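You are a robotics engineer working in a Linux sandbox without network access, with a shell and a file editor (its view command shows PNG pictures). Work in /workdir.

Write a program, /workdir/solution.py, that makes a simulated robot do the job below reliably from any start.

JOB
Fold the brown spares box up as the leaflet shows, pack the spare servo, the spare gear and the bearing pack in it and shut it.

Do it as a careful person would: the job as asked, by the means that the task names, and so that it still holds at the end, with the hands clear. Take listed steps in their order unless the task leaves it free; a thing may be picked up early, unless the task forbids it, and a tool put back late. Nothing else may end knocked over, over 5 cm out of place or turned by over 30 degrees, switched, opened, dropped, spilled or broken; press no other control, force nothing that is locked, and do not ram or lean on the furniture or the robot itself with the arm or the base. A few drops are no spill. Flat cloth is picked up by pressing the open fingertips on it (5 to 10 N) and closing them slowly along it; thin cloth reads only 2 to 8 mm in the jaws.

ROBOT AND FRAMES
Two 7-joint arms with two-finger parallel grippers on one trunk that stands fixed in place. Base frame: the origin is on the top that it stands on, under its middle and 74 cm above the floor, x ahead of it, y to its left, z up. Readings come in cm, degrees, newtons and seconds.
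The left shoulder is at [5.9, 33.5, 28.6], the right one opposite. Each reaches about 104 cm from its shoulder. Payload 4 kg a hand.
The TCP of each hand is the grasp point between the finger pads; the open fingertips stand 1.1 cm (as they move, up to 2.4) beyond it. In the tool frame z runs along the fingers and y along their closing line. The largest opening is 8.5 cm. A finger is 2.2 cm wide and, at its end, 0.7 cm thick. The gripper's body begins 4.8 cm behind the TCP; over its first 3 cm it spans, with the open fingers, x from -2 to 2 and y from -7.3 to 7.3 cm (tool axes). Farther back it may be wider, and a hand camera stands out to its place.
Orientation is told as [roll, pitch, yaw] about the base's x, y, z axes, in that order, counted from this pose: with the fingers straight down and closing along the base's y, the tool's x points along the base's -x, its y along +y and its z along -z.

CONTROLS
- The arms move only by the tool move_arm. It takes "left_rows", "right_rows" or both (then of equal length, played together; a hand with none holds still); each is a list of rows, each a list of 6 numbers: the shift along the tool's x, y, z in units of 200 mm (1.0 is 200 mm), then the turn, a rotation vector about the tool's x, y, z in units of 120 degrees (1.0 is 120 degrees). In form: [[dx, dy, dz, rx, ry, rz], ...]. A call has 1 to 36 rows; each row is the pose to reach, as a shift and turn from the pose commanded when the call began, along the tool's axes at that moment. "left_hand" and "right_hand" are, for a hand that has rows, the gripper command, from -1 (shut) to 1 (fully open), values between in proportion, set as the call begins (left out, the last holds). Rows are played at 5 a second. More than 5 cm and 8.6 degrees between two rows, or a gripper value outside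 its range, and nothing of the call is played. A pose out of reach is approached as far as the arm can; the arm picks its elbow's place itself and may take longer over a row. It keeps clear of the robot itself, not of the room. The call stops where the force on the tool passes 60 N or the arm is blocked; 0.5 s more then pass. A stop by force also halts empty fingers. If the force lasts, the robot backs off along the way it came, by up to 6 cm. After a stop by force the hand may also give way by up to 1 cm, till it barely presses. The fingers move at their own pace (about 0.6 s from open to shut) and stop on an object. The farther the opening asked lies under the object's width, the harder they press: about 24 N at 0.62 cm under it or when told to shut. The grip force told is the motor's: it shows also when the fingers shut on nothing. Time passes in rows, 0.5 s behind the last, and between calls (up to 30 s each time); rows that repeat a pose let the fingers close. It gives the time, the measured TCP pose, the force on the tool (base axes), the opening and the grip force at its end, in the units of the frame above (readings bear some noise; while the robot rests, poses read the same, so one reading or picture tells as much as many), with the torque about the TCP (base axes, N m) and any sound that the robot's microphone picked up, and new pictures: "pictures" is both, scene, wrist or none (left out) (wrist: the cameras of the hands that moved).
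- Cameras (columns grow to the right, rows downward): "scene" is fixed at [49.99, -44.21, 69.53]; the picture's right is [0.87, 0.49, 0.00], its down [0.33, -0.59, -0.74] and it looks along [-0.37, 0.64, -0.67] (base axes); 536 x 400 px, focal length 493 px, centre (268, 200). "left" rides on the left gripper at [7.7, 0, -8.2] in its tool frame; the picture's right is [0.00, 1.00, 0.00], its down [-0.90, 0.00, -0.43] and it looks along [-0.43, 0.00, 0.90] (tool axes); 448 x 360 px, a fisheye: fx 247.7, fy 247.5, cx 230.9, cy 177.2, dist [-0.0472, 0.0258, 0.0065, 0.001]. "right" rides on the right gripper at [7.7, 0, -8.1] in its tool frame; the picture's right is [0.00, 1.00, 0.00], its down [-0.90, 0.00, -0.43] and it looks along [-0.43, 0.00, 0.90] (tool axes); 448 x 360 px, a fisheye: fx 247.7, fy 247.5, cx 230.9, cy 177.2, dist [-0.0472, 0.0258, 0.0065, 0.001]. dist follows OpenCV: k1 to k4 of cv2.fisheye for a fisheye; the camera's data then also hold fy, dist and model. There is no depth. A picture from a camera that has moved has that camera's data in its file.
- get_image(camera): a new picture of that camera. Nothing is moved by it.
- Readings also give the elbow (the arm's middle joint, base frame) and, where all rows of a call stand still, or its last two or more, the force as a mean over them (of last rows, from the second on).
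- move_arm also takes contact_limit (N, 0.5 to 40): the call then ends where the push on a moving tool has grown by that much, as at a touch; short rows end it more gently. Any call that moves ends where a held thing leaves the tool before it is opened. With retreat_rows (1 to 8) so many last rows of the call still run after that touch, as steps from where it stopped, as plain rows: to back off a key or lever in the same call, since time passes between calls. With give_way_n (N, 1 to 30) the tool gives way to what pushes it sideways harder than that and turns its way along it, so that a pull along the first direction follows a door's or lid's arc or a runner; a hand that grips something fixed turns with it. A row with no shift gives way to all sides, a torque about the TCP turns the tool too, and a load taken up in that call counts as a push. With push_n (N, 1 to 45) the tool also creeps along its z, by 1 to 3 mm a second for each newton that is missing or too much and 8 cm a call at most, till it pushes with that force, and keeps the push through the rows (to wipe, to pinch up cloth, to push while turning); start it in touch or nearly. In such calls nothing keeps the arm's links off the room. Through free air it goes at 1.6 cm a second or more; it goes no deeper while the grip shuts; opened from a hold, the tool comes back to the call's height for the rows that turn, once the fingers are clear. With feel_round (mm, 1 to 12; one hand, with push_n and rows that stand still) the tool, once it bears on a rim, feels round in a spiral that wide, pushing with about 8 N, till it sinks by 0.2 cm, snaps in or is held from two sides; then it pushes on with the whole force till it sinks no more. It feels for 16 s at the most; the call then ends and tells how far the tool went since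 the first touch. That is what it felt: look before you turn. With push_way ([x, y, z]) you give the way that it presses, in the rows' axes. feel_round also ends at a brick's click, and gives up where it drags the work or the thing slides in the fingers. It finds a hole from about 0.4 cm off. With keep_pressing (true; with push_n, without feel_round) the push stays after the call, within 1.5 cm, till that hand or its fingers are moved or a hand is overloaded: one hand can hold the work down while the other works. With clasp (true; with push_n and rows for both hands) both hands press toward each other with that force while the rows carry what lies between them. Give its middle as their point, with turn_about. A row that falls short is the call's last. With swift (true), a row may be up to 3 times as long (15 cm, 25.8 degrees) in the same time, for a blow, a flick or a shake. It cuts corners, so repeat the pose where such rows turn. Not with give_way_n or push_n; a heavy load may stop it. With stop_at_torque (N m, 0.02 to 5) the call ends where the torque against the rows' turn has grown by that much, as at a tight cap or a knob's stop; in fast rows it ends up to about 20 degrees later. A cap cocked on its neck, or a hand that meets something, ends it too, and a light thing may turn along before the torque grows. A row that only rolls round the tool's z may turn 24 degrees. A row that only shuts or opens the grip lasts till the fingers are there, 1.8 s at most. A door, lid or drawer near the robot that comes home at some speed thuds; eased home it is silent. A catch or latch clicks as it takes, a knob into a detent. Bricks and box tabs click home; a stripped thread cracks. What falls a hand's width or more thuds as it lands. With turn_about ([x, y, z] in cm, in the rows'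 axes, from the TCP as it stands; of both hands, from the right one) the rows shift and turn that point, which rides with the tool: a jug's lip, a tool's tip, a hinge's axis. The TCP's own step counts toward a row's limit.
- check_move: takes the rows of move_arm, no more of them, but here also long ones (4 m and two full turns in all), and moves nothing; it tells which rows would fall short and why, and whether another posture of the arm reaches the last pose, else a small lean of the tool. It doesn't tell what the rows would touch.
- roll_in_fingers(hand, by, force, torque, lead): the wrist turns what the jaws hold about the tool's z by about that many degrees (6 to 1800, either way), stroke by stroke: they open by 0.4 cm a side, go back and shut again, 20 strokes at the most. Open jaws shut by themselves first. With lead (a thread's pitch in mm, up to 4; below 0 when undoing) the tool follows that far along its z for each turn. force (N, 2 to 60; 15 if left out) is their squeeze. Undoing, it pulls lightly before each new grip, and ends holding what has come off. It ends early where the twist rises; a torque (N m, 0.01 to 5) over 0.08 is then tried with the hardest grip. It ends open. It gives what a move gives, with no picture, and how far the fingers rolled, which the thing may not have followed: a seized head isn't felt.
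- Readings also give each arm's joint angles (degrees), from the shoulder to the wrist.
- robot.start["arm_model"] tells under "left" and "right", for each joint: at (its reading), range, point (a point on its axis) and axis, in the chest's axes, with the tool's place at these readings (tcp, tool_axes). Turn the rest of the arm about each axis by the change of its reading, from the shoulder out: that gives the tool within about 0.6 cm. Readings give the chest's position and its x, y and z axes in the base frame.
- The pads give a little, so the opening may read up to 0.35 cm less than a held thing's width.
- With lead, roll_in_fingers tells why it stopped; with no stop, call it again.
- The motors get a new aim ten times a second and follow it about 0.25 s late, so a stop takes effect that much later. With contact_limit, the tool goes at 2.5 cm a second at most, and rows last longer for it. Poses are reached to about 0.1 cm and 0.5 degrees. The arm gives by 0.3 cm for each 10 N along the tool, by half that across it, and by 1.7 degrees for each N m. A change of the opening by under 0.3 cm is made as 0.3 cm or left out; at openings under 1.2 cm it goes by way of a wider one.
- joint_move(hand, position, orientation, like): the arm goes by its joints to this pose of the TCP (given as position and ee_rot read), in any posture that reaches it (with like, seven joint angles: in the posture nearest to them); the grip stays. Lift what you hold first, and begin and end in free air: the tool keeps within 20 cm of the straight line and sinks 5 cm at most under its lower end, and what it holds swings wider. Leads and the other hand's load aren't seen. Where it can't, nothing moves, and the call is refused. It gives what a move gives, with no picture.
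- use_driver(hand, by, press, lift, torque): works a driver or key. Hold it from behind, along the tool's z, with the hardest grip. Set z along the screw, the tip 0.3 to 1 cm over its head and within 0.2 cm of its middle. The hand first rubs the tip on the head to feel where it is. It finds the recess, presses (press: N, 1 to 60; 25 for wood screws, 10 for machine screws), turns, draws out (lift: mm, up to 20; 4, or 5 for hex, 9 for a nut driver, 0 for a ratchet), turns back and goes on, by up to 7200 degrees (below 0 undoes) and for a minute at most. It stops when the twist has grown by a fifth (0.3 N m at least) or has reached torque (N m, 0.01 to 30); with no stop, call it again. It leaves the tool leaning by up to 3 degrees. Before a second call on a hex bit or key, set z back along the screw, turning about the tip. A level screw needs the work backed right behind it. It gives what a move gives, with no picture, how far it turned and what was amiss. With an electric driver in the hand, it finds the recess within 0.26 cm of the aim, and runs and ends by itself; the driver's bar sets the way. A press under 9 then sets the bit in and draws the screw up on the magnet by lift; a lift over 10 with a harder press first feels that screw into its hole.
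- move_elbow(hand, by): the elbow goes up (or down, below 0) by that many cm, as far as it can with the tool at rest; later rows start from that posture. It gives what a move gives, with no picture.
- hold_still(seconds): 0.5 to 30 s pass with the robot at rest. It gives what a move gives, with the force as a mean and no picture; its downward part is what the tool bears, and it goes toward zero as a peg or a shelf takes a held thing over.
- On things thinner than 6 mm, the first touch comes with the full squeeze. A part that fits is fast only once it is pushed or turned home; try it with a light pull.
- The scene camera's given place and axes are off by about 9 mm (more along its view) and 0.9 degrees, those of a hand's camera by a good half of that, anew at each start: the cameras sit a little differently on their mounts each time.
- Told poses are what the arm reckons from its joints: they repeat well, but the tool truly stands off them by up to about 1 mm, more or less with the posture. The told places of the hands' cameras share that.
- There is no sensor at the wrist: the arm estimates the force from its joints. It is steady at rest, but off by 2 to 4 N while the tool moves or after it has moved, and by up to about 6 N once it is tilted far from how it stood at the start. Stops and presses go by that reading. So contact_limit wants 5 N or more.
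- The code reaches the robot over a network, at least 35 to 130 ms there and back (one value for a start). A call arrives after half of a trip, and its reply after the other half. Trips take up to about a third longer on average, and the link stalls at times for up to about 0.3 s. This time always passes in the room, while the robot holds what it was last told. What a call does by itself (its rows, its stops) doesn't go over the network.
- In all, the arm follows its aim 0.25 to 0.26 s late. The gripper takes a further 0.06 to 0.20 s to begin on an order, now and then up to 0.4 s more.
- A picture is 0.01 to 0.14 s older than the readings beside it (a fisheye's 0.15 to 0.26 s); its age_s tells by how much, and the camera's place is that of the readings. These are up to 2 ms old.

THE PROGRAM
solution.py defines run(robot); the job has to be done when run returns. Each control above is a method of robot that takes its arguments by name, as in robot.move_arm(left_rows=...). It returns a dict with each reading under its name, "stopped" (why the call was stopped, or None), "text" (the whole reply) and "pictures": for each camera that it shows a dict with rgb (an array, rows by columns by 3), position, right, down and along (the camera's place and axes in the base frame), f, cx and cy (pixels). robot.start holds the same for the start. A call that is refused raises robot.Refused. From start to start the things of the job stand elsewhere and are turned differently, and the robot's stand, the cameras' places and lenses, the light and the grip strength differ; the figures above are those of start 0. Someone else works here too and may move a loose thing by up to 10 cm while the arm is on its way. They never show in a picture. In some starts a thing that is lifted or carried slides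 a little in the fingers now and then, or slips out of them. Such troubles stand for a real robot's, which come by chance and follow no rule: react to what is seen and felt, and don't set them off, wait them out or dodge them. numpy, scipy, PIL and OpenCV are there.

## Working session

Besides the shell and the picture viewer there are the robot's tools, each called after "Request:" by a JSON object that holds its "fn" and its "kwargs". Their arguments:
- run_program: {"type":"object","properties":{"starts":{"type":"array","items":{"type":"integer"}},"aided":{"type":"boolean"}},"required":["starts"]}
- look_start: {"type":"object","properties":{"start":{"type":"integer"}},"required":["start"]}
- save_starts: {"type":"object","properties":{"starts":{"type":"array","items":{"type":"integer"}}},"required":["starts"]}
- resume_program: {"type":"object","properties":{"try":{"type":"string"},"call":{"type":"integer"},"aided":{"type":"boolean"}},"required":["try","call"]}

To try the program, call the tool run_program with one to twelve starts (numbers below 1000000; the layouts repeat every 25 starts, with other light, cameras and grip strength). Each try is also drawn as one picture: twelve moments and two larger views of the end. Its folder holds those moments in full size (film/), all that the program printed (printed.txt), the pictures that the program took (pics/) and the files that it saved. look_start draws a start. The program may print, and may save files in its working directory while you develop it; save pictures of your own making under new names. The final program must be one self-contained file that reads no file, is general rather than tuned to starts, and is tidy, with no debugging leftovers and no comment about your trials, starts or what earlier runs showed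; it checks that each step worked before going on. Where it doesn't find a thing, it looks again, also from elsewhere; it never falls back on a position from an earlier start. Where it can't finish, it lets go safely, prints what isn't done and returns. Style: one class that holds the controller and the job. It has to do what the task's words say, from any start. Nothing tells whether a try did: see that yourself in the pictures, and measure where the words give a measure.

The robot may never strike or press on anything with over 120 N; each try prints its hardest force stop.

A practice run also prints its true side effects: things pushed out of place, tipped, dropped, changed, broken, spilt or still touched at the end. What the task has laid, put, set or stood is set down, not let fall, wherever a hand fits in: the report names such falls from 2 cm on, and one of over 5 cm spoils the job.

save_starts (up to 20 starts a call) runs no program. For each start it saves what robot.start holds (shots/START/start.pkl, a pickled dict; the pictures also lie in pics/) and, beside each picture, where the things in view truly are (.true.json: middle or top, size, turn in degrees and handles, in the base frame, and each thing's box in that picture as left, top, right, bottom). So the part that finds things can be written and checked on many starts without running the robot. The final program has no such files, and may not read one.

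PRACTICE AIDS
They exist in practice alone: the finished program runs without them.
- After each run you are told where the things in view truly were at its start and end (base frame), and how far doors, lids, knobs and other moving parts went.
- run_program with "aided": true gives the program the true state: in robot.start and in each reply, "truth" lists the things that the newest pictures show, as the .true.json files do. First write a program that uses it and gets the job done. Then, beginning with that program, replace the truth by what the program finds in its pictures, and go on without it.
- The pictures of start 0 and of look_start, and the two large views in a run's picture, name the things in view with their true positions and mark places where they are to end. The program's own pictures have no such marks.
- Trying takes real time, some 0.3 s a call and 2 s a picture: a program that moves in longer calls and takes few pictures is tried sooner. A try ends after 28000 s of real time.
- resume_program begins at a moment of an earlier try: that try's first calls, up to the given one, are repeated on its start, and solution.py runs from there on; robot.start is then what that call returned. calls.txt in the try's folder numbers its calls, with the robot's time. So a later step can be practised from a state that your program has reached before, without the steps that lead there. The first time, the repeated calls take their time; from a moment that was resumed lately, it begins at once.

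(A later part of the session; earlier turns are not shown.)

```bash
cd /workdir; cat src/b_moves.py src/c_ctrl.py
```

```text
# ------------------------------------------------------------------------- strokes of one hand
class Stroke:
    """One movement in the box frame, in those variants that keep the hand off the card.

    places[i, j] and turns[i, j] are the tool's pose for variant i at point j, states[j] the creases
    there.  The hand's first `touching` balls are meant to meet the card; `margin` is what the
    others should keep.
    """

    def __init__(self, turns, places, states, cost, openings=0.0, touching=FINGER_BALLS + 2, margin=(0.8, -0.3)):
        self.states, self.openings = states, np.broadcast_to(openings, len(states))
        turns = np.broadcast_to(turns if turns.ndim == 4 else turns[:, None], places.shape + (3,))
        gaps = []
        for j, state in enumerate(states):
            centres, radii = hand_balls(places[:, j], turns[:, j], self.openings[j])
            gaps.append((card_distance(centres[:, touching:], state) - radii[touching:]).min(-1))
        cost = cost + shortfall(np.min(gaps, 0), *margin)
        keep = np.isfinite(cost)
        self.turns, self.places, self.cost = turns[keep], places[keep], cost[keep]
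        self.samples = np.unique([0, *np.linspace(1, len(states) - 1, 5).astype(int)])


def leanings(cameras, tilts, leans):
    """Every combination as tool orientations, with its tilt."""
    combos = np.array([(c, t, l) for c in cameras for t in tilts for l in (leans if t else leans[:1])], float)
    return tool_turn(*combos.T), combos[:, 1]


def finger_reach(turns, normal):
    """How far the shut fingertips stand out from their axis along a direction."""
    x, y = np.abs(turns[..., 0] @ normal), np.abs(turns[..., 1] @ normal)
    return np.maximum(1.1 * x + 0.6 * y, 0.6 * x + 1.1 * y)


def crease_stroke(angles, name, hinge, length, top):
    """Lift a flat panel by its edge with the shut fingers and swing it over to the angle top.

    The fingers are aimed inside the edge's arc, so that they bear on the edge and friction lifts it.
    """
    outward = PANELS[name][2]
    azimuth = azimuth_of(outward)
    turns, tilts = leanings([azimuth, azimuth + 180], [0, 12, 24], [azimuth + 90, azimuth - 90])
    swing = np.append(np.arange(0.0, top, 5.0), top)
    radius = length - np.interp(swing, [0, 30, 75], [0.5, 0.7, 1.0])
    skin = np.interp(swing, [45, 90], [0.0, CARD / 2])
    sin, cos = np.sin(np.radians(swing)), np.cos(np.radians(swing))
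    out = np.concatenate([[length + 0.8] * 2, radius * cos + skin * sin]) + 1.1
    up = np.concatenate([[6.0, 0.0], radius * sin + skin * (1 - cos)])
    tips = np.array([*hinge, 0.0]) + out[:, None] * outward + up[:, None] * Z
    places = tips + (0.6 * np.sin(np.radians(tilts))[:, None] * Z - TIP * turns[..., 2])[:, None]
    return Stroke(turns, places, [{**angles, name: a} for a in [0, 0, *swing]], 0.15 * tilts)


def ear_stroke(angles, name, top):
    """Sweep an ear inward with the shut fingers, low down and near its end."""
    side, end = (1 if name.startswith("right") else -1), PANELS[name][2]
    turns, tilts = leanings(range(0, 360, 45), [0, 10], [90 - 90 * side, azimuth_of(end)])
    hinge = np.array([9.75 * side, 7.33 * end[1], 1.8])
    swing = np.array([-22, -22, *np.arange(-10, top, 10.0), top])
    places = []
    for a in np.radians(swing):
        along, normal = end * np.cos(a) - side * X * np.sin(a), end * np.sin(a) + side * X * np.cos(a)
        places.append(hinge + 4.2 * along + (finger_reach(turns, normal)[:, None] + CARD / 2) * normal - TIP * turns[..., 2])
    places = np.stack(places, 1)
    places[:, 0, 2] += 5.5
    return Stroke(turns, places, [{**angles, name: max(a, 0)} for a in swing], 0.25 * tilts)


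def raise_stroke(angles):
    """Push on the lid's creased flap with the shut fingers: friction swings the back wall up."""
    swing = np.array([0, 0, 0, *np.arange(4.0, 101.0, 4.0)])
    lid = np.interp(swing, [0, 12, 40], [0.0, 6.0, 11.0])
    flap = np.interp(swing, [0, 8, 40], [88.0, 85.0, 68.0])
    states = [{**angles, "back wall": s - l, "lid": l, "lid flap": f} for s, l, f in zip(swing, lid, flap)]
    tips = np.array([on_panel(state, "lid flap", 0.0, 29.0, 0.0) for state in states]) + 1.1 * Y
    tips[:2] += [[0.0, 4.0, 5.0], [0.0, 4.0, 0.0]]
    states[:2] = [angles, angles]
    turns, tilts = leanings([90, -90], [0, 12, 24], [0, 180])
    places = tips + (0.6 * np.sin(np.radians(tilts))[:, None] * Z - TIP * turns[..., 2])[:, None]
    return Stroke(turns, places, states, 0.1 * tilts)


def hold_stroke(states, spots):
    """Press the shut fingers on one of some spots of a flat panel."""
    turns, tilts = leanings(range(0, 360, 60), [0, 20, 35], list(range(0, 360, 45)))
    sag = np.maximum(1.1 * np.abs(turns[:, 2, 0]) + 0.6 * np.abs(turns[:, 2, 1]), 0.0)
    tips = np.array([[x, y, CARD] for x, y in spots])[:, None] + sag[:, None] * Z - TIP * turns[..., 2]
    places = tips.reshape(-1, 1, 3) + np.array([6.0, 3.0] + [0.0] * len(states))[:, None] * Z
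    return Stroke(np.tile(turns, (len(spots), 1, 1)), places, [states[0]] * 2 + list(states),
                  np.tile(0.04 * np.abs(tilts - 15), len(spots)), touching=0, margin=(2.0, 0.6))


def shortfall(value, wanted, least):
    """A cost that grows as a margin falls under what is wanted, and is infinite under the least."""
    return np.where(value < least, np.inf, 6.0 * np.clip((wanted - value) / (wanted - least), 0.0, 1.0) ** 2)


def shut_stroke(angles):
    """Push the lid over from behind with the shut fingers, until it lies on the walls."""
    first = angles["back wall"] + angles["lid"]
    swing = np.array([first - 12, first - 12, *np.linspace(first, 180, 30)])
    wall = np.minimum(swing - np.interp(swing, [first, first + 15], [angles["lid"], 10.0]), 90.0)
    states = [{**angles, "back wall": w, "lid": s - w} for w, s in zip(wall, swing)]
    turns, places, cost = [], [], []
    for x in (-4, 0, 4):
        edge = np.array([on_panel(state, "lid", x, 26.94, 0.0) for state in states])
        face = np.array([on_panel(state, "lid", x, 24.0, 0.0) for state in states])
        tips = np.where(swing[:, None] < 90, edge - 2.9 * Z, face) + 1.1 * Y
        for camera in (90, -90):
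            for tilt, lean in ((0, 0), (15, 0), (15, 180), (15, 90)):
                turn = tool_turn(camera, tilt, lean)
                place = tips - TIP * turn[:, 2]
                place[0] += 5.0 * Z
                turns.append(turn), places.append(place), cost.append(0.05 * tilt)
    return Stroke(np.array(turns), np.array(places), states, np.array(cost))


def brace_stroke(states):
    """Press the shut fingers down and inward on the front wall's top, so that the box cannot tip."""
    turns = np.array([spin(X, 28.0) @ tool_turn(camera, tilt, lean) for camera in range(0, 360, 90)
                      for tilt, lean in ((0, 0), (20, 0), (20, 180))])
    spots = np.array([[x, -7.9, 5.1] for x in (-5, 0, 5)])
    places = (spots[:, None] - TIP * turns[..., 2]).reshape(-1, 1, 3)
    places = places - np.array([6.0, 3.0] + [0.0] * len(states))[:, None] * BRACE
    return Stroke(np.tile(turns, (len(spots), 1, 1)), places, [states[0]] * 2 + list(states),
                  np.repeat(0.1 * np.abs(spots[:, 0]), len(turns)), margin=(1.5, 0.3))


class Unfinished(Exception):
    """A step that could not be done."""


class BoxPacker:
    """The controller of both arms, what is known of the table, and the job."""

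    def __init__(self, robot):
        self.robot = robot
        self.reading = robot.start
        self.position, self.turn = {}, {}       # the poses last commanded
        for hand in HANDS:
            self.resync(hand)
        self.pose = None                        # the box: x, y, yaw
        self.angles = {}                        # its creases
        self.items = {}                         # name -> x, y, yaw
        self.leaflet = None                     # x, y, yaw
        self.table = None
        self.plans = {}
        self.sounds = []
        self.random = np.random.default_rng(0)

    # ---------------------------------------------------------------------------- moving a hand
    def measured(self, hand):
        turn = Rotation.from_euler("xyz", self.reading[hand + "_ee_rot"], degrees=True).as_matrix()
        return np.array(self.reading[hand + "_position"], float), turn @ TOOL_DOWN

    def resync(self, hand):
        self.position[hand], self.turn[hand] = self.measured(hand)

    def opening(self, hand):
        return float(self.reading[hand + "_opening"])

    def force(self, hand):
        return np.array(self.reading[hand + "_wrist_force"], float)

    def wait(self, seconds):
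        self.reading = self.robot.hold_still(seconds=seconds)

    def play(self, hand, poses, opening=None, **options):
        """Run the hand through poses.  Returns why it stopped early, or None."""
        poses = list(poses)
        poses[:1] = self.line((self.position[hand], self.turn[hand]), poses[0], 4.8)
        if opening is not None:
            options[hand + "_hand"] = float(np.clip(opening / 4.25 - 1.0, -1.0, 1.0))
        while poses:
            batch, start, turn = poses[:36], self.position[hand], self.turn[hand]
            rows = [[*(turn.T @ (p - start) / 20.0), *(Rotation.from_matrix(turn.T @ r).as_rotvec(degrees=True) / 120.0)]
                    for p, r in batch]
            self.reading = self.robot.move_arm(**{hand + "_rows": np.array(rows).tolist()}, **options)
            stopped = self.reading["stopped"]
            self.log(hand, batch)
            if stopped or "out of reach" in self.reading["text"]:
                self.resync(hand)
                return stopped or "out of reach"
            self.position[hand], self.turn[hand] = batch[-1]
            poses = poses[36:]
        return None

    def line(self, start, end, step=4.0):
        """Poses along a straight line between two poses, without the first."""
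        twist = Rotation.from_matrix(start[1].T @ end[1]).as_rotvec()
        count = int(max(1, np.ceil(np.linalg.norm(end[0] - start[0]) / step),
                        np.ceil(np.degrees(np.linalg.norm(twist)) / 7.5)))
        return [(start[0] + (end[0] - start[0]) * t, start[1] @ Rotation.from_rotvec(twist * t).as_matrix())
                for t in np.arange(1, count + 1) / count]

    def follow(self, hand, places, turn=None, step=4.0, **options):
        """Move through places in straight lines."""
        last = (self.position[hand], self.turn[hand])
        poses = []
        for place in places:
            poses += self.line(last, (np.asarray(place, float), last[1] if turn is None else turn), step)
            last = poses[-1]
        return self.play(hand, poses, **options)

    def shift(self, hand, by, **options):
        return self.follow(hand, [self.position[hand] + by], **options)

    def grip(self, hand, opening):
        self.play(hand, [(self.position[hand], self.turn[hand])] * 4, opening=opening)

    def touch(self, hand, by, limit=5.0, step=0.15):
        """Move until something is felt.  Returns whether it was."""
        return bool(self.shift(hand, np.asarray(by, float), step=step, contact_limit=limit))

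    def press(self, hand, force, way=-Z):
        """Press down and keep pressing while the other hand works."""
        self.play(hand, [(self.position[hand], self.turn[hand])] * 8, push_n=force,
                  push_way=(self.turn[hand].T @ way).tolist(), keep_pressing=True)
        self.resync(hand)

    def lift_off(self, hand, height=8.0):
        """End a press and rise."""
        for _ in range(3):
            if not self.shift(hand, 2.0 * Z, step=0.5):
                break
        self.resync(hand)
        self.shift(hand, height * Z)

    # ------------------------------------------------------------------------------- clearances
    def room_gap(self, balls, items=True):
        """How far an arm's balls keep from the table, the robot's posts, the leaflet and the items."""
        centres, radii = balls
        gap = centres[..., 2] + 1.0
        gap[..., :FINGER_BALLS] = 99.0
        for a, b, radius in POSTS:
            gap = np.minimum(gap, segment_distance(centres, a, b) - radius)
        if self.leaflet is not None:
            gap = np.minimum(gap, leaflet_distance(self.leaflet, centres))
        for x, y, _ in self.items.values() if items else ():
            gap = np.minimum(gap, np.linalg.norm(centres - [x, y, 0.5], axis=-1) - 3.3)
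        return (gap - radii).min(-1)

    def standing_balls(self, hand):
        return arm_balls(hand, *self.measured(hand), self.opening(hand), np.array(self.reading[hand + "_elbow"]))

    def free_gap(self, hand, position, turn, opening):
        """How far an arm in free air keeps from everything, the box and the other arm included."""
        balls = arm_balls(hand, position, turn, opening)
        gap = np.minimum(self.room_gap(balls), ball_gap(balls, self.standing_balls(OTHER[hand])))
        gap = np.minimum(gap, (balls[0][..., 2] - balls[1]).min(-1) - 0.5)
        if self.pose is not None:
            gap = np.minimum(gap, (card_distance(to_local(self.pose, balls[0]), self.angles) - balls[1]).min(-1))
        return gap

    def route(self, hand, start, goal, opening):
        """Joint sets from start to goal that keep clear, by way of raised places if need be."""
        def sweep(a, b):
            ends = arm_pose(hand, np.array([a, b]))[0]
            count = int(max(np.abs(b - a).sum() / 6, np.linalg.norm(ends[1] - ends[0]) / 1.5)) + 2
            return np.linspace(a, b, count)

        def slack(joints):
            places, turns = arm_pose(hand, joints)
            near = np.linalg.norm(places[:, None] - ends, axis=-1) + np.abs(joints[:, None] - [start, goal]).max(-1) / 8
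            wanted = np.minimum(3.0, (end_gaps - 0.4 + 0.15 * near).min(-1))
            return (self.free_gap(hand, places, turns, opening) - wanted).min()

        ends, end_turns = arm_pose(hand, np.array([start, goal]))
        end_gaps = self.free_gap(hand, ends, end_turns, opening)
        for attempt in range(300):
            vias = []
            if attempt:
                spread = 0.0 if attempt < 4 else min(25.0, 0.4 * attempt)
                rise = 6.0 * attempt if attempt < 4 else self.random.uniform(0, 30)
                places = ends + rise * Z + self.random.normal(0, 1, (2, 3)) * [spread, spread, 0]
                vias = arm_joints(hand, places, end_turns)
                vias[:, 3:] += self.random.normal(0, spread, (2, 3))
                vias = list(np.clip(vias, JOINT_LOW, JOINT_HIGH))
            stops = [start, *vias, goal]
            joints = np.concatenate([sweep(a, b) for a, b in zip(stops, stops[1:])])
            if slack(joints) >= 0:
                return joints
        return None

    def posture(self, hand):
        """The arm's six planned joints as they read, and how far its elbow is swung aside."""
        angles = np.array(self.reading[hand + "_joint angles"], float)
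        return np.delete(angles, 2) * JOINT_SIGN[hand], angles[2]

    def settle_posture(self, hand, position, turn):
        like = np.insert(arm_joints(hand, position, turn) * JOINT_SIGN[hand], 2, 0.0)
        orientation = Rotation.from_matrix(turn @ TOOL_DOWN.T).as_euler("xyz", degrees=True)
        try:
            self.reading = self.robot.joint_move(hand=hand, position=position.tolist(),
                                                 orientation=orientation.tolist(), like=like.tolist())
        except self.robot.Refused:
            return False
        self.resync(hand)
        return True

    def travel(self, hand, position, turn, opening=None):
        """Go through free air to a pose."""
        position = np.asarray(position, float)
        start = arm_joints(hand, self.position[hand], self.turn[hand])
        width = self.opening(hand) if opening is None else max(opening, self.opening(hand))
        joints = self.route(hand, start, arm_joints(hand, position, turn), width)
        if joints is None:
            raise Unfinished(f"the {hand} arm finds no clear way")
        poses = [(self.position[hand], self.turn[hand])]
        dense = list(zip(*arm_pose(hand, joints))) + [(position, turn)]
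        for here, ahead in zip(dense, dense[1:] + [None]):
            if ahead is None or len(self.line(poses[-1], ahead, 4.5)) > 1:
                poses += self.line(poses[-1], here, 4.5)
        stopped = self.play(hand, poses[1:], opening=opening)
        if stopped:
            raise Unfinished(f"the {hand} arm was stopped on its way ({stopped})")
        self.resync(hand)
        self.follow(hand, [position], turn)
```

```bash
cd /workdir; cat src/d_plan.py my/dev.py my/mk.sh my/off.py my/t1.py
```

```text
    # --------------------------------------------------------------------------------- planning
    def stroke_costs(self, hand, pose, stroke, points):
        """What each orientation of a stroke costs this arm with the box at pose, and the arm's balls."""
        places = to_world(pose, stroke.places[:, points])
        turns = spin(Z, pose[2]) @ stroke.turns[:, points]
        joints = arm_joints(hand, places, turns)
        across = -np.sign(SHOULDER[hand][1]) * places[:, -1, 1]
        cost = stroke.cost + shortfall(joint_room(joints).min(-1), 12.0, 0.0) + 0.08 * np.maximum(across + 5.0, 0.0)
        cost += 2.0 * (np.abs(joints[..., 5]).max(-1) / 90.0) ** 2
        cost[np.abs(np.diff(joints, axis=1)).max((1, 2), initial=0) > 100] = np.inf
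        keep = np.flatnonzero(np.isfinite(cost))
        centres, radii = arm_balls(hand, places[keep], turns[keep], stroke.openings[points].max(),
                                   elbow_place(hand, joints[keep]))
        cost = cost[keep] + shortfall(self.room_gap((centres, radii)).min(-1), 4.0, 1.0)
        clear = np.isfinite(cost)
        return keep[clear], cost[clear], (centres[clear], radii)

    def assign(self, pose, work, hold):
        """The best way to do a stroke while the other hand holds: cost, hand, and both orientations."""
        best = (np.inf, None, None, None)
        for hand in HANDS:
            works, work_cost, (work_balls, work_radii) = self.stroke_costs(hand, pose, work, work.samples)
            if not len(works) or work_cost.min() > best[0]:
                continue
            holds, hold_cost, (hold_balls, hold_radii) = self.stroke_costs(OTHER[hand], pose, hold, [0, -1])
            if not len(holds):
                continue
            cost = work_cost[:, None] + hold_cost
            spines = cdist(work_balls[:, 1::2][:, :, SPINE].reshape(-1, 3), hold_balls[:, -1, SPINE].reshape(-1, 3))
            apart = spines.reshape(len(works), -1, len(holds), len(SPINE)).min((1, 3))
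            order = np.argsort(cost + 0.06 * np.clip(22.0 - apart, 0.0, None) ** 2, axis=None)[:80]
            i, k = np.unravel_index(order, cost.shape)
            gap = ball_gap((work_balls[i], work_radii), (hold_balls[k, -1:], hold_radii)).min(-1)
            total = cost[i, k] + shortfall(gap, 5.0, 1.5)
            n = int(np.argmin(total))
            if total[n] < best[0]:
                best = (float(total[n]), hand, works[i[n]], holds[k[n]])
        return best

    def placed(self, stroke, index):
        """A stroke's places and tool orientations in the base frame."""
        return to_world(self.pose, stroke.places[index]), spin(Z, self.pose[2]) @ stroke.turns[index]

    def park(self, hand):
        """Take an arm up and away from the box."""
        side = 1 if hand == "left" else -1
        options = []
        for azimuth in range(-20, 81, 20):
            for reach in (30, 40):
                place = SHOULDER[hand] * [1, 1, 0] + reach * heading(side * azimuth) + 30 * Z
                turn = tool_turn(side * azimuth)
                away = np.linalg.norm(place[:2] - self.pose[:2]) if self.pose is not None else 40.0
                gap = self.free_gap(hand, place, turn, self.opening(hand))
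                options.append((min(away, 45.0) + 4 * min(gap, 8.0) - 0.05 * abs(azimuth), place, turn))
        self.travel(hand, *max(options, key=lambda option: option[0])[1:])

    def take_hold(self, hand, hold, index, force):
        places, turns = self.placed(hold, index)
        self.travel(hand, places[0], turns[0], opening=0.0)
        way = unit(places[-1] - places[0])
        self.follow(hand, [places[-1] - 0.8 * way])
        if not self.touch(hand, 1.8 * way):
            raise Unfinished("the card was not felt under the holding hand")
        self.press(hand, force, way)

    # dev
    def log(self, hand, batch):
        t=self.reading['text']
        snd=[l for l in t.split('\n') if any(w in l for w in('sound','hear','click','thud','crack'))]
        if snd: print('SOUND',snd)
        st=self.reading['stopped']
        if st and 'as was asked' not in st: print('STOP',hand,st[:160])
        if 'out of reach' in t: print('SHORT',[l[:200] for l in t.split('\n') if 'reach' in l])
    def rd(s,h,tag=''):
        o=s.reading; q,j3=s.posture(h); qq=arm_joints(h,*s.measured(h))
        print(tag,h,'t',o['t'],'box',np.round(to_local(s.pose,o[h+'_position']),2),'lag',np.round((s.position[h]-o[h+'_position'])@spin(Z,s.pose[2]),2),'F',np.round(s.force(h)@spin(Z,s.pose[2]),1),'op',o[h+'_opening'],'j3',j3,'dq',round(np.abs(q-qq).max()))
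    def truth(s,tag='',cams=('scene','left','right')):
        seen={}
        for c in cams:
            for t in s.robot.get_image(camera=c).get('truth',[]):
                n=t['name']
                if 'now' in t: seen[n[17:]]=t['now']
                if n=='brown spares box': s.pose=np.array([*t['centre'][:2],t['yaw']]); s.tilt=t['tilt']
                if n=='box leaflet': s.leaflet=np.array([*t['centre'][:2],t['yaw']])
                if n in('spare servo','spare gear','bearing pack'): s.items[n]=np.array([*t['centre'][:2],t['yaw']])
        ch={k:v for k,v in sorted(seen.items()) if abs(v-s.angles.get(k,0))>0.8}
        s.angles.update(seen)
        print(tag,'TRUE',s.pose,s.tilt,ch)
    def two(s,work,spots,force=30):
        hold=hold_stroke(work.states[1::max(1,len(work.states)//5)]+work.states[-1:],spots)
        c,h,i,k=s.assign(s.pose,work,hold)
        if h is None: raise Unfinished('no plan')
        print('plan',round(c,1),h,np.round(work.turns[i,-1][:,0],2),np.round(work.turns[i,-1][:,2],2),np.round(work.places[i,-1],1),'hold',np.round(hold.places[k,-1],1),np.round(hold.turns[k,0][:,0],2),np.round(hold.turns[k,0][:,2],2))
        places,turn=s.placed(hold,k); turn=turn[0]
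        if s.free_gap(OTHER[h],places[[0,-1]],turn,0).min()<3 and ball_gap(arm_balls(OTHER[h],places[[0,-1]],turn),s.standing_balls(h)).min()<4: s.park(h)
        s.take_hold(OTHER[h],hold,k,force); s.rd(OTHER[h],'hold')
        return (h,*s.placed(work,i))
    def do_ear(s,name,top=140,wait=10):
        h,P,R=s.two(ear_stroke(s.angles,name,top),STRIP); R=R[0]
        s.travel(h,P[0],R,opening=0); s.follow(h,P[1:]); s.rd(h,name); s.truth(cams=('scene',h))
        s.wait(wait); s.follow(h,P[:6:-1]); s.shift(h,6*Z); s.lift_off(OTHER[h]); s.truth('done')
    def carry(s,h,side,y,cam,to):
        R=tool_turn(s.pose[2]+cam); p=to_world(s.pose,[side*9.9,y,4.0])
        s.travel(h,p+6*Z,R,opening=4); s.follow(h,[p]); s.grip(h,0); s.rd(h,'grip')
        s.follow(h,[to_world(to,[side*9.9,y,4.0])],tool_turn(to[2]+cam),step=1.5); s.grip(h,4); s.shift(h,7*Z); s.truth('carried')
    def do_crease(s,name,hinge,L,top,wait,spots,show=()):
        h,P,R=s.two(crease_stroke(s.angles,name,hinge,L,top),spots,35); R=R[0]
        u=spin(Z,s.pose[2])@PANELS[name][2]
        s.travel(h,P[0],R,opening=0); s.follow(h,[P[1]+0.5*Z]); s.touch(h,-1.2*Z); z=s.position[h][2]
        s.touch(h,-1.6*u,step=0.1); s.rd(h,'edge')
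        d=u*((s.position[h]-P[1])@u+0.8)+Z*(z-P[1][2]); print('corr',np.round(d,2)); P=P+d
        a=2
        for t in show:
            s.follow(h,P[a:3+t//5]); a=3+t//5; s.rd(h,t); s.truth(cams=('scene',h))
        s.follow(h,P[a:]); s.rd(h,top); s.truth(cams=('scene',h))
        return h,P,u
FLOOR=[(x,y) for x in(-5,0,5) for y in(-4,0,4)]
LID=[(x,y) for x in(-4,0,4) for y in(15,19,23)]
STRIP=[(x,y) for x in(-4,4) for y in(-3,3,15,21)]
def best_turn(b,h,tips,cands,avoid=True,opening=0):
    """cands: list of lists of box-frame turns (one per tip)"""
    best=None; u=spin(Z,b.pose[2])
    for k,c in enumerate(cands):
        R=u@np.broadcast_to(c,(len(tips),3,3)); p=to_world(b.pose,tips)-R[:,:,2]*TIP
        q=arm_joints(h,p,R); j=joint_room(q).min(); B=arm_balls(h,p,R,opening)
        g=min(b.room_gap(B).min(), ball_gap(B,b.standing_balls(OTHER[h])).min() if avoid else 9)
        sc=min(j,15)/3+min(g,4)-2*(np.abs(q[:,5]).max()/90)**2*0.5
        if best is None or sc>best[0]: best=(sc,j,g,k,p,R)
    print('best',h,np.round(best[:4],1)); return best[4:]
def side_hold(work,y=-1.5,upto=26):
    turns,tilts=leanings(range(0,360,45),[20,35],[-20,-45,-70,-110,-135,-160])
    P=[];T=[]; st=work.states[1:upto:4]
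    for s in(1,-1):
        for R in turns:
            if -R[0,2]*s<0: continue
            p=np.array([s*9.9,y,4.8])-TIP*R[:,2]
            P.append(p+np.array([6,3]+[0]*len(st))[:,None]*Z); T.append(R)
    return Stroke(np.array(T),np.array(P),[st[0]]*2+st,np.zeros(len(T)),touching=FINGER_BALLS+2,margin=(1.5,0.3))
cd /workdir; cat src/a_geom.py src/b_moves.py src/c_ctrl.py src/d_plan.py my/dev.py my/$1.py > solution.py; python -m py_compile solution.py
import pickle,time,json,glob
src=open('/workdir/solution.py').read(); exec(src)
class Fake:
    def __init__(s,n): s.start=pickle.load(open(f'/workdir/shots/{n}/start.pkl','rb'))
def true_things(n):
    T={}
    for f in glob.glob(f'/workdir/shots/{n}/pics/*.true.json'):
        for t in json.load(open(f))['things']: T[t['name']]=t
    return T
np.set_printoptions(suppress=True,linewidth=200,precision=2)
exec(open('my/off.py').read())
b=BoxPacker(Fake(22)); T=true_things(22); b.leaflet=np.array([-10.3,-31.3,91.]); b.pose=np.array([30.8,-14.9,-4])
b.angles={k:90 for k in PANELS if k not in('floor','back wall','lid','lid flap')}; b.angles['lid flap']=50
w=raise_stroke(b.angles); print(len(w.cost),w.cost)
for h in HANDS:
    print(h,b.stroke_costs(h,b.pose,w,w.samples)[:2])
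    pl=to_world(b.pose,w.places[:,w.samples]); tu=spin(Z,b.pose[2])@w.turns[:,w.samples]
    print(joint_room(arm_joints(h,pl,tu)))
hold=hold_stroke(w.states[1::4]+w.states[-1:],[(x,y) for x in(-3,0,3) for y in(-2,0,2)]); print(len(hold.cost))
print(b.assign(b.pose,w,hold))
```

```bash
cd /workdir; for n in 24 25 26 27 28 29 30 31 32 33 34 35 36; do echo "### e$n"; cat my/e$n.py; done | head -c 29000
```

```text
### e24
def run(robot):
    b=BoxPacker(robot); b.angles={'left front ear':90,'right front ear':90,'front wall':90,'wall top':90,'inner wall':90}; b.truth()
    A,B='left','right'; u=spin(Z,b.pose[2])
    p,R=best_turn(b,B,np.array([[0,-1.5,0.8]]),[tool_turn(c,25,l) for c in(-90,) for l in(-90,-60,-30)],avoid=False)
    b.travel(B,p[0]+6*Z,R[0],opening=0); b.follow(B,[p[0]+Z]); b.touch(B,-3*Z); b.press(B,30); b.rd(B); b.truth()
    ts=np.arange(0,56,5.)
    tips=np.array([on_panel({'back wall':t,'lid flap':95},'lid flap',0,26.79+1.3) for t in ts])
    tilt=np.interp(ts,[0,55],[0,40])
    p,R=best_turn(b,A,tips,[spin(X,tilt)@tool_turn(c,t,0) for c in(0,180) for t in(0,12,24)],opening=0)
    b.travel(A,p[0]+6*Z,R[0],opening=4.5); b.follow(A,[p[0]]); b.grip(A,0); b.rd(A,'grip'); b.truth(cams=('scene',A))
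    for k in(3,6,9):
        b.play(A,list(zip(p,R))[k-2 if k<11 else 10:k+1]); b.rd(A,ts[k]); b.truth(cams=('scene',A))
    b.wait(15); b.play(A,list(zip(p,R))[8:4:-1]); b.grip(A,3); b.resync(A); b.shift(A,-5*R[5][:,2]); b.truth('released')
    def tip(t,l=0):
        return on_panel({'back wall':t,'lid':l},'lid',0,26.79-1.2,-1.1)
    t0=b.angles['back wall']; print(t0)
    ts=np.arange(t0,91,5.)
    c=np.array([on_panel({'back wall':t},'lid',0,26.95,0) for t in [t0,*ts]]); c[0]+=[0,3,0]
    d=heading(90)*np.sin(np.radians(20))+Z*np.cos(np.radians(20)); n=np.array([0,d[2],-d[1]])
    tips=c-2.2*d+1.1*n
    p,R=best_turn(b,A,tips,[spin(X,-20)@tool_turn(c,t,0) for c in(90,-90) for t in(0,12,24)],opening=0)
    b.travel(A,p[0]+4*Z,R[0],opening=0); b.follow(A,p[:2])
    for k in range(2,len(p),3):
        b.follow(A,p[k:k+3]); b.rd(A,k); b.truth(cams=('scene',A))
    b.wait(15); b.follow(A,p[-1:2:-1]); b.shift(A,u@[0,3,4]); b.lift_off(B); b.truth('released')
### e25
def run(robot):
    b=BoxPacker(robot); b.angles={'left front ear':90,'right front ear':90,'front wall':90,'wall top':90,'inner wall':90}; b.truth()
    b.do_ear('right back ear',155,15); b.do_ear('left back ear',155,15)
    b.park('left'); b.park('right')
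    A,B='left','right'; u=spin(Z,b.pose[2])
    p,R=best_turn(b,B,np.array([[0,-1.5,0.8]]),[tool_turn(c,25,l) for c in(-90,) for l in(-90,-60,-30)],avoid=False)
    b.travel(B,p[0]+6*Z,R[0],opening=0); b.follow(B,[p[0]+Z]); b.touch(B,-3*Z); b.press(B,30); b.rd(B); b.truth()
    ts=np.arange(0,56,5.)
    tips=np.array([on_panel({'back wall':t,'lid flap':95},'lid flap',0,26.79+1.3) for t in ts])
    tilt=np.interp(ts,[0,55],[0,40])
    p,R=best_turn(b,A,tips,[spin(X,tilt)@tool_turn(c,t,0) for c in(0,180) for t in(0,12,24)],opening=0)
    b.travel(A,p[0]+6*Z,R[0],opening=4.5); b.follow(A,[p[0]]); b.grip(A,0); b.rd(A,'grip'); b.truth(cams=('scene',A))
    for k in(3,6,9):
        b.play(A,list(zip(p,R))[k-2 if k<11 else 10:k+1]); b.rd(A,ts[k]); b.truth(cams=('scene',A))
    b.wait(15); b.play(A,list(zip(p,R))[8:4:-1]); b.grip(A,3); b.resync(A); b.shift(A,-5*R[5][:,2]); b.truth('released')
    def tip(t,l=0):
        return on_panel({'back wall':t,'lid':l},'lid',0,26.79-1.2,-1.1)
    t0=b.angles['back wall']; print(t0)
    ts=np.arange(t0,91,5.)
    c=np.array([on_panel({'back wall':t},'lid',0,26.95,0) for t in [t0,*ts]]); c[0]+=[0,3,0]
    d=heading(90)*np.sin(np.radians(20))+Z*np.cos(np.radians(20)); n=np.array([0,d[2],-d[1]])
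    tips=c-2.2*d+1.1*n
    p,R=best_turn(b,A,tips,[spin(X,-20)@tool_turn(c,t,0) for c in(90,-90) for t in(0,12,24)],opening=0)
    b.travel(A,p[0]+4*Z,R[0],opening=0); b.follow(A,p[:2])
    for k in range(2,len(p),3):
        b.follow(A,p[k:k+3]); b.rd(A,k); b.truth(cams=('scene',A))
    b.wait(15); b.follow(A,p[-1:2:-1]); b.shift(A,u@[0,3,4]); b.lift_off(B); b.truth('released')
### e26
def run(robot):
    b=BoxPacker(robot); b.angles={'left front ear':90,'right front ear':90,'front wall':90,'wall top':90,'inner wall':90}; b.truth()
    A,B='left','right'; u=spin(Z,b.pose[2])
    p,R=best_turn(b,B,np.array([[0,-1.5,0.8]]),[tool_turn(c,25,l) for c in(-90,) for l in(-90,-60,-30)],avoid=False)
    b.travel(B,p[0]+6*Z,R[0],opening=0); b.follow(B,[p[0]+Z]); b.touch(B,-3*Z); b.press(B,30); b.rd(B); b.truth()
    ts=np.arange(0,91,5.)
    g=np.array([on_panel({'back wall':t,'right lid wing':90},'right lid wing',9.2+2.6,22.5) for t in ts])
    tilt=np.interp(ts,[0,90],[-10,35]); turns=spin(X,tilt)@tool_turn(90)
    p,R=best_turn(b,A,g+turns[:,:,2]*1.1,[spin(X,tilt)@tool_turn(c) for c in(90,-90)],opening=0)
    b.travel(A,p[0]+6*Z,R[0],opening=3.5); b.follow(A,[p[0]]); b.grip(A,0.05); b.rd(A,'grip'); print(b.reading[A+'_finger_force']); b.truth(cams=('scene',A))
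    for k in range(3,19,3):
        b.play(A,list(zip(p,R))[k-2:k+1]); b.rd(A,ts[k]); b.truth(cams=('scene',A))
    b.wait(15); b.play(A,list(zip(p,R))[17:9:-1]); b.grip(A,2.5); b.resync(A); b.shift(A,-5*R[10][:,2]); b.lift_off(B); b.truth('released')
### e27
def run(robot):
    b=BoxPacker(robot); b.angles={'left front ear':90,'right front ear':90,'front wall':90,'wall top':90,'inner wall':90}; b.truth()
    h,P,R=b.two(raise_stroke(b.angles),[(x,y) for x in(-6,-3,0,3,6) for y in(-3,-1,1)],30)
    b.travel(h,P[0],R[0],opening=3.5); b.follow(h,[P[1]]); b.grip(h,0.05); b.rd(h,'grip')
    T=list(zip(P,R))
    b.play(h,T[2:]); b.rd(h,'top'); b.truth(cams=('scene',h))
    b.wait(15); b.play(h,T[-2:11:-1]); b.rd(h); b.grip(h,2.5); b.resync(h); b.shift(h,-5*R[12][:,2]); b.lift_off(OTHER[h]); b.truth('released')
    b.park('right'); b.park('left'); b.truth()
### e28
def run(robot):
    b=BoxPacker(robot); b.angles={'left front ear':90,'right front ear':90,'front wall':90,'wall top':90,'inner wall':90,'left side':90,'right side':90,'left back ear':90,'right back ear':90,'left lid wing':82,'back wall':34.4,'lid':3.2}; b.truth()
    work=shut_stroke(b.angles)
    turns,tilts=leanings(range(0,360,45),[20,35],[-20,-45,-70,-110,-135,-160])
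    P=[];T=[]
    for s in(1,-1):
        for R in turns:
            if -R[0,2]*s<0: continue
            tip=np.array([s*9.9,-1.5,4.8]); p=tip-TIP*R[:,2]
            st=work.states[1:26:4]
            P.append(p+np.array([6,3]+[0]*len(st))[:,None]*Z); T.append(R)
    hold=Stroke(np.array(T),np.array(P),[st[0]]*2+st,np.zeros(len(T)),touching=FINGER_BALLS+2,margin=(1.5,0.3))
    print(len(T),len(hold.cost),len(work.cost))
    c,h,i,k=b.assign(b.pose,work,hold); print(c,h,np.round(work.turns[i,0],2),np.round(work.places[i,-1],1),np.round(hold.turns[k,0],2),np.round(hold.places[k,-1],1))
    b.take_hold(OTHER[h],hold,k,35); b.rd(OTHER[h],'hold'); b.truth()
    P,R=b.placed(work,i); b.travel(h,P[0],R[0],opening=0); T=list(zip(P,R)); b.follow(h,[P[1]])
    for j in range(2,26,3):
        b.play(h,T[j:j+3]); b.rd(h,j+2); print({k:round(work.states[j+2][k]) for k in('back wall','lid')}); b.truth(cams=('scene',h))
### e29
def run(robot):
    for c in('right','left','scene'):
        o=robot.get_image(camera=c)
        print([(t['name'][17:],t['now']) for t in o['truth'] if 'now' in t])
### e30
def run(robot):
    b=BoxPacker(robot); b.angles={'left front ear':90,'right front ear':90,'front wall':90,'wall top':90,'inner wall':90,'left side':90,'right side':90,'left back ear':90,'right back ear':90,'left lid wing':82}; b.truth()
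    b.park('left'); b.carry('right',1,0,90,np.array([29,-14,-8.]))
    for s,name in((-1,'left lid wing'),):
        h,P,R=b.two(crease_stroke(b.angles,name,(9.2*s,21),4.05,155),[(x,y) for x in(-5,0,5) for y in(-3,0,3)],30); R=R[0]
        b.travel(h,P[17]+6*Z,R,opening=0); b.follow(h,P[17:]); b.rd(h,name); b.truth(cams=('scene',h))
        b.wait(15); b.follow(h,P[:16:-1]); b.shift(h,7*Z); b.lift_off(OTHER[h]); b.truth('done')
    h,P,R=b.two(raise_stroke(b.angles),[(x,y) for x in(0,) for y in(-2,-1,1)],35)
    b.travel(h,P[0],R[0],opening=3.5); b.follow(h,[P[1]]); b.grip(h,0.05); b.rd(h,'grip')
    T=list(zip(P,R))
    b.play(h,T[2:16]); b.rd(h,'top'); b.truth(cams=('scene',h))
    b.wait(15); b.play(h,T[14:9:-1]); b.rd(h); b.grip(h,2.5); b.resync(h); b.shift(h,-5*R[10][:,2]); b.lift_off(OTHER[h]); b.truth('released')
    b.park('right'); b.park('left'); b.truth()
    work=shut_stroke(b.angles); hold=side_hold(work)
    c,h,i,k=b.assign(b.pose,work,hold); print(c,h,np.round(work.turns[i,0],2),np.round(work.places[i,-1],1),np.round(hold.turns[k,0],2),np.round(hold.places[k,-1],1))
    b.take_hold(OTHER[h],hold,k,35); b.rd(OTHER[h],'hold'); b.truth()
    P,R=b.placed(work,i); b.travel(h,P[0],R[0],opening=0); T=list(zip(P,R)); b.follow(h,[P[1]])
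    b.play(h,T[2:20])
    for j in range(20,26,2):
        b.play(h,T[j:j+2]); b.rd(h,j+1); print({k:round(work.states[j+1][k]) for k in('back wall','lid')}); b.truth(cams=('scene',h))
        if np.linalg.norm(b.force(h))>9: break
### e31
def run(robot):
    b=BoxPacker(robot); b.angles={'left front ear':90,'right front ear':90,'front wall':90,'wall top':90,'inner wall':90,'left side':90,'right side':90,'left back ear':90,'right back ear':90,'left lid wing':90,'right lid wing':90,'lid flap':103,'back wall':33,'lid':1}; b.truth(); b.angles['back wall']=40
    work=shut_stroke(b.angles); hold=brace_stroke(work.states[1::5]+work.states[-1:])
    print(len(hold.cost))
    c,h,i,k=b.assign(b.pose,work,hold); print(c,h,np.round(work.turns[i,0],2),np.round(work.places[i,-1],1),np.round(hold.turns[k,0],2),np.round(hold.places[k,-1],1))
    b.take_hold(OTHER[h],hold,k,30); b.rd(OTHER[h],'hold'); b.truth()
    P,R=b.placed(work,i); b.travel(h,P[0],R[0],opening=0); T=list(zip(P,R)); b.follow(h,[P[1]])
    b.play(h,T[2:18])
    for j in range(18,32,2):
        b.play(h,T[j:j+2]); b.rd(h,j+1); print({k:round(work.states[j+1][k]) for k in('back wall','lid')}); b.truth(cams=('scene',h))
        if np.linalg.norm(b.force(h))>12: break
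### e32
def run(robot):
    b=BoxPacker(robot); b.truth(); h='left'
    for k in range(3):
        b.shift(h,-0.2*Z,step=0.1); b.rd(h); b.truth(cams=('scene',h))
    b.wait(15); b.rd(h)
    for k in range(6):
        b.shift(h,0.6*Z,step=0.2); b.rd(h); b.truth(cams=('scene',h))
    b.shift(h,8*Z,step=0.5); b.truth()
### e33
def run(robot):
    b=BoxPacker(robot); b.angles={k:90 for k in PANELS if k not in('floor','back wall','lid','lid flap')}; b.truth()
    h,P,u=b.do_crease('lid flap',(0,26.79),3.91,100,0,LID)
    b.follow(h,P[:9:-1]); b.shift(h,1.5*u); b.shift(h,5*Z); b.lift_off(OTHER[h]); b.truth('released')
    h,P,R=b.two(raise_stroke(b.angles),[(x,y) for x in(-3,0,3) for y in(-2,0,2)],35)
    b.travel(h,P[0],R[0],opening=0); b.follow(h,P[1:3],step=1); b.rd(h,'at'); b.truth(cams=('scene',h))
    for j in range(3,28,5):
        b.follow(h,P[j:j+5]); b.rd(h,j); b.truth(cams=('scene',h))
    b.wait(15); b.follow(h,P[-1:12:-1]); b.shift(h,3*u+3*Z); b.lift_off(OTHER[h]); b.truth('released')
    b.park('right'); b.park('left'); b.truth()
### e34
def run(robot):
    b=BoxPacker(robot); b.angles={k:90 for k in PANELS if k not in('floor','back wall','lid','lid flap')}; b.truth(); b.angles.update({'back wall':39.4,'lid':9.8})
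    work=shut_stroke(b.angles)
    n=int(np.argmax([s['lid']>=60 for s in work.states]))+1; print(n,work.states[n-1])
    work.states=work.states[:n]; work.places=work.places[:,:n]; work.turns=work.turns[:,:n]; work.openings=work.openings[:n]; work.samples=np.unique([0,*np.linspace(1,n-1,5).astype(int)])
    hold=brace_stroke(work.states[1::5]+work.states[-1:])
    print(len(hold.cost))
    c,h,i,k=b.assign(b.pose,work,hold); print(c,h,np.round(work.turns[i,0],2),np.round(work.places[i,-1],1),np.round(hold.turns[k,0],2),np.round(hold.places[k,-1],1))
    o=OTHER[h]; u=spin(Z,b.pose[2])
    b.take_hold(o,hold,k,35); b.rd(o,'hold'); b.truth()
    P,R=b.placed(work,i); b.travel(h,P[0],R[0],opening=0); T=list(zip(P,R)); b.follow(h,[P[1]])
    b.play(h,T[2:]); b.rd(h); b.truth()
    b.shift(h,u@[0,2.6,-1.5]); b.truth()
    b.shift(o,u@[0,-1,1.5],step=0.5); b.resync(o); b.shift(o,u@[0,-4,2]); b.truth('unbraced'); b.wait(5); b.truth('later')
    def tip(l,f,r=2.2): return on_panel({'back wall':90,'lid':l,'lid flap':f},'lid flap',0,26.79+r,0)
    Rt=u@tool_turn(-90,20,-90); off=-Rt[:,0]*-1.1-TIP*Rt[:,2]; print(Rt[:,0]@u)
    W=lambda l,f:to_world(b.pose,tip(l,f))+off
    b.shift(o,u@[0,-2,8]); b.follow(o,[W(60,44)+u@[0,-3,3]],Rt); b.follow(o,[W(60,44),W(62,55),W(64,64)],step=0.5); b.rd(o); b.truth('on flap')
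    b.shift(h,u@[0,2,3]); b.truth('L off')
    Rb=u@tool_turn(90); b.follow(h,[to_world(b.pose,[0,11,12+TIP])],Rb); b.follow(h,[to_world(b.pose,[0,10,2.5+TIP]),to_world(b.pose,[0,8.9,2.5+TIP])]); b.rd(h); b.truth('backstop')
### e35
def run(robot):
    b=BoxPacker(robot); b.truth(); o,h='right','left'; u=spin(Z,b.pose[2])
    def tip(l,f,r=2.2): return on_panel({'back wall':90,'lid':l,'lid flap':f},'lid flap',0,26.79+r,0)
    Rt=u@tool_turn(-90,20,-90); off=-Rt[:,0]*-1.1-TIP*Rt[:,2]
    W=lambda l,f:to_world(b.pose,tip(l,f))+off
    for l,f in((64,70),(65,80),(66,90),(68,100),(69,108),(72,110),(75,110),(77,108)):
        b.follow(o,[W(l,f)],step=0.3); print(l,f); b.rd(o); b.truth(cams=('scene',o))
        if np.linalg.norm(b.force(o))>15: break
### e36
def run(robot):
    b=BoxPacker(robot); b.truth(); o,h='right','left'; u=spin(Z,b.pose[2])
    for k in range(3):
        b.shift(o,u@[0,-0.5,0.05],step=0.1); b.rd(o); b.truth(cams=('scene',o))
    b.shift(o,u@[0,-1.5,1]); b.wait(5); b.truth('free')
    if b.angles['lid']<70: return
    Rt=b.turn[o]
    W=lambda y,z:to_world(b.pose,[0,y,z])-TIP*Rt[:,2]
    b.follow(o,[W(-9,11),W(-4,11),W(-4,8)])
    for z in(7,6.5,6,5.7,5.5,5.3):
        b.follow(o,[W(-4,z)],step=0.2); b.rd(o,z); b.truth(cams=('scene',o))
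    b.wait(15); b.shift(o,3*Z,step=0.3); b.truth('top off'); b.shift(h,u@[0,2,0],step=0.3); b.truth('back off'); b.shift(h,12*Z); b.shift(o,10*Z); b.wait(30); b.truth('later')
```

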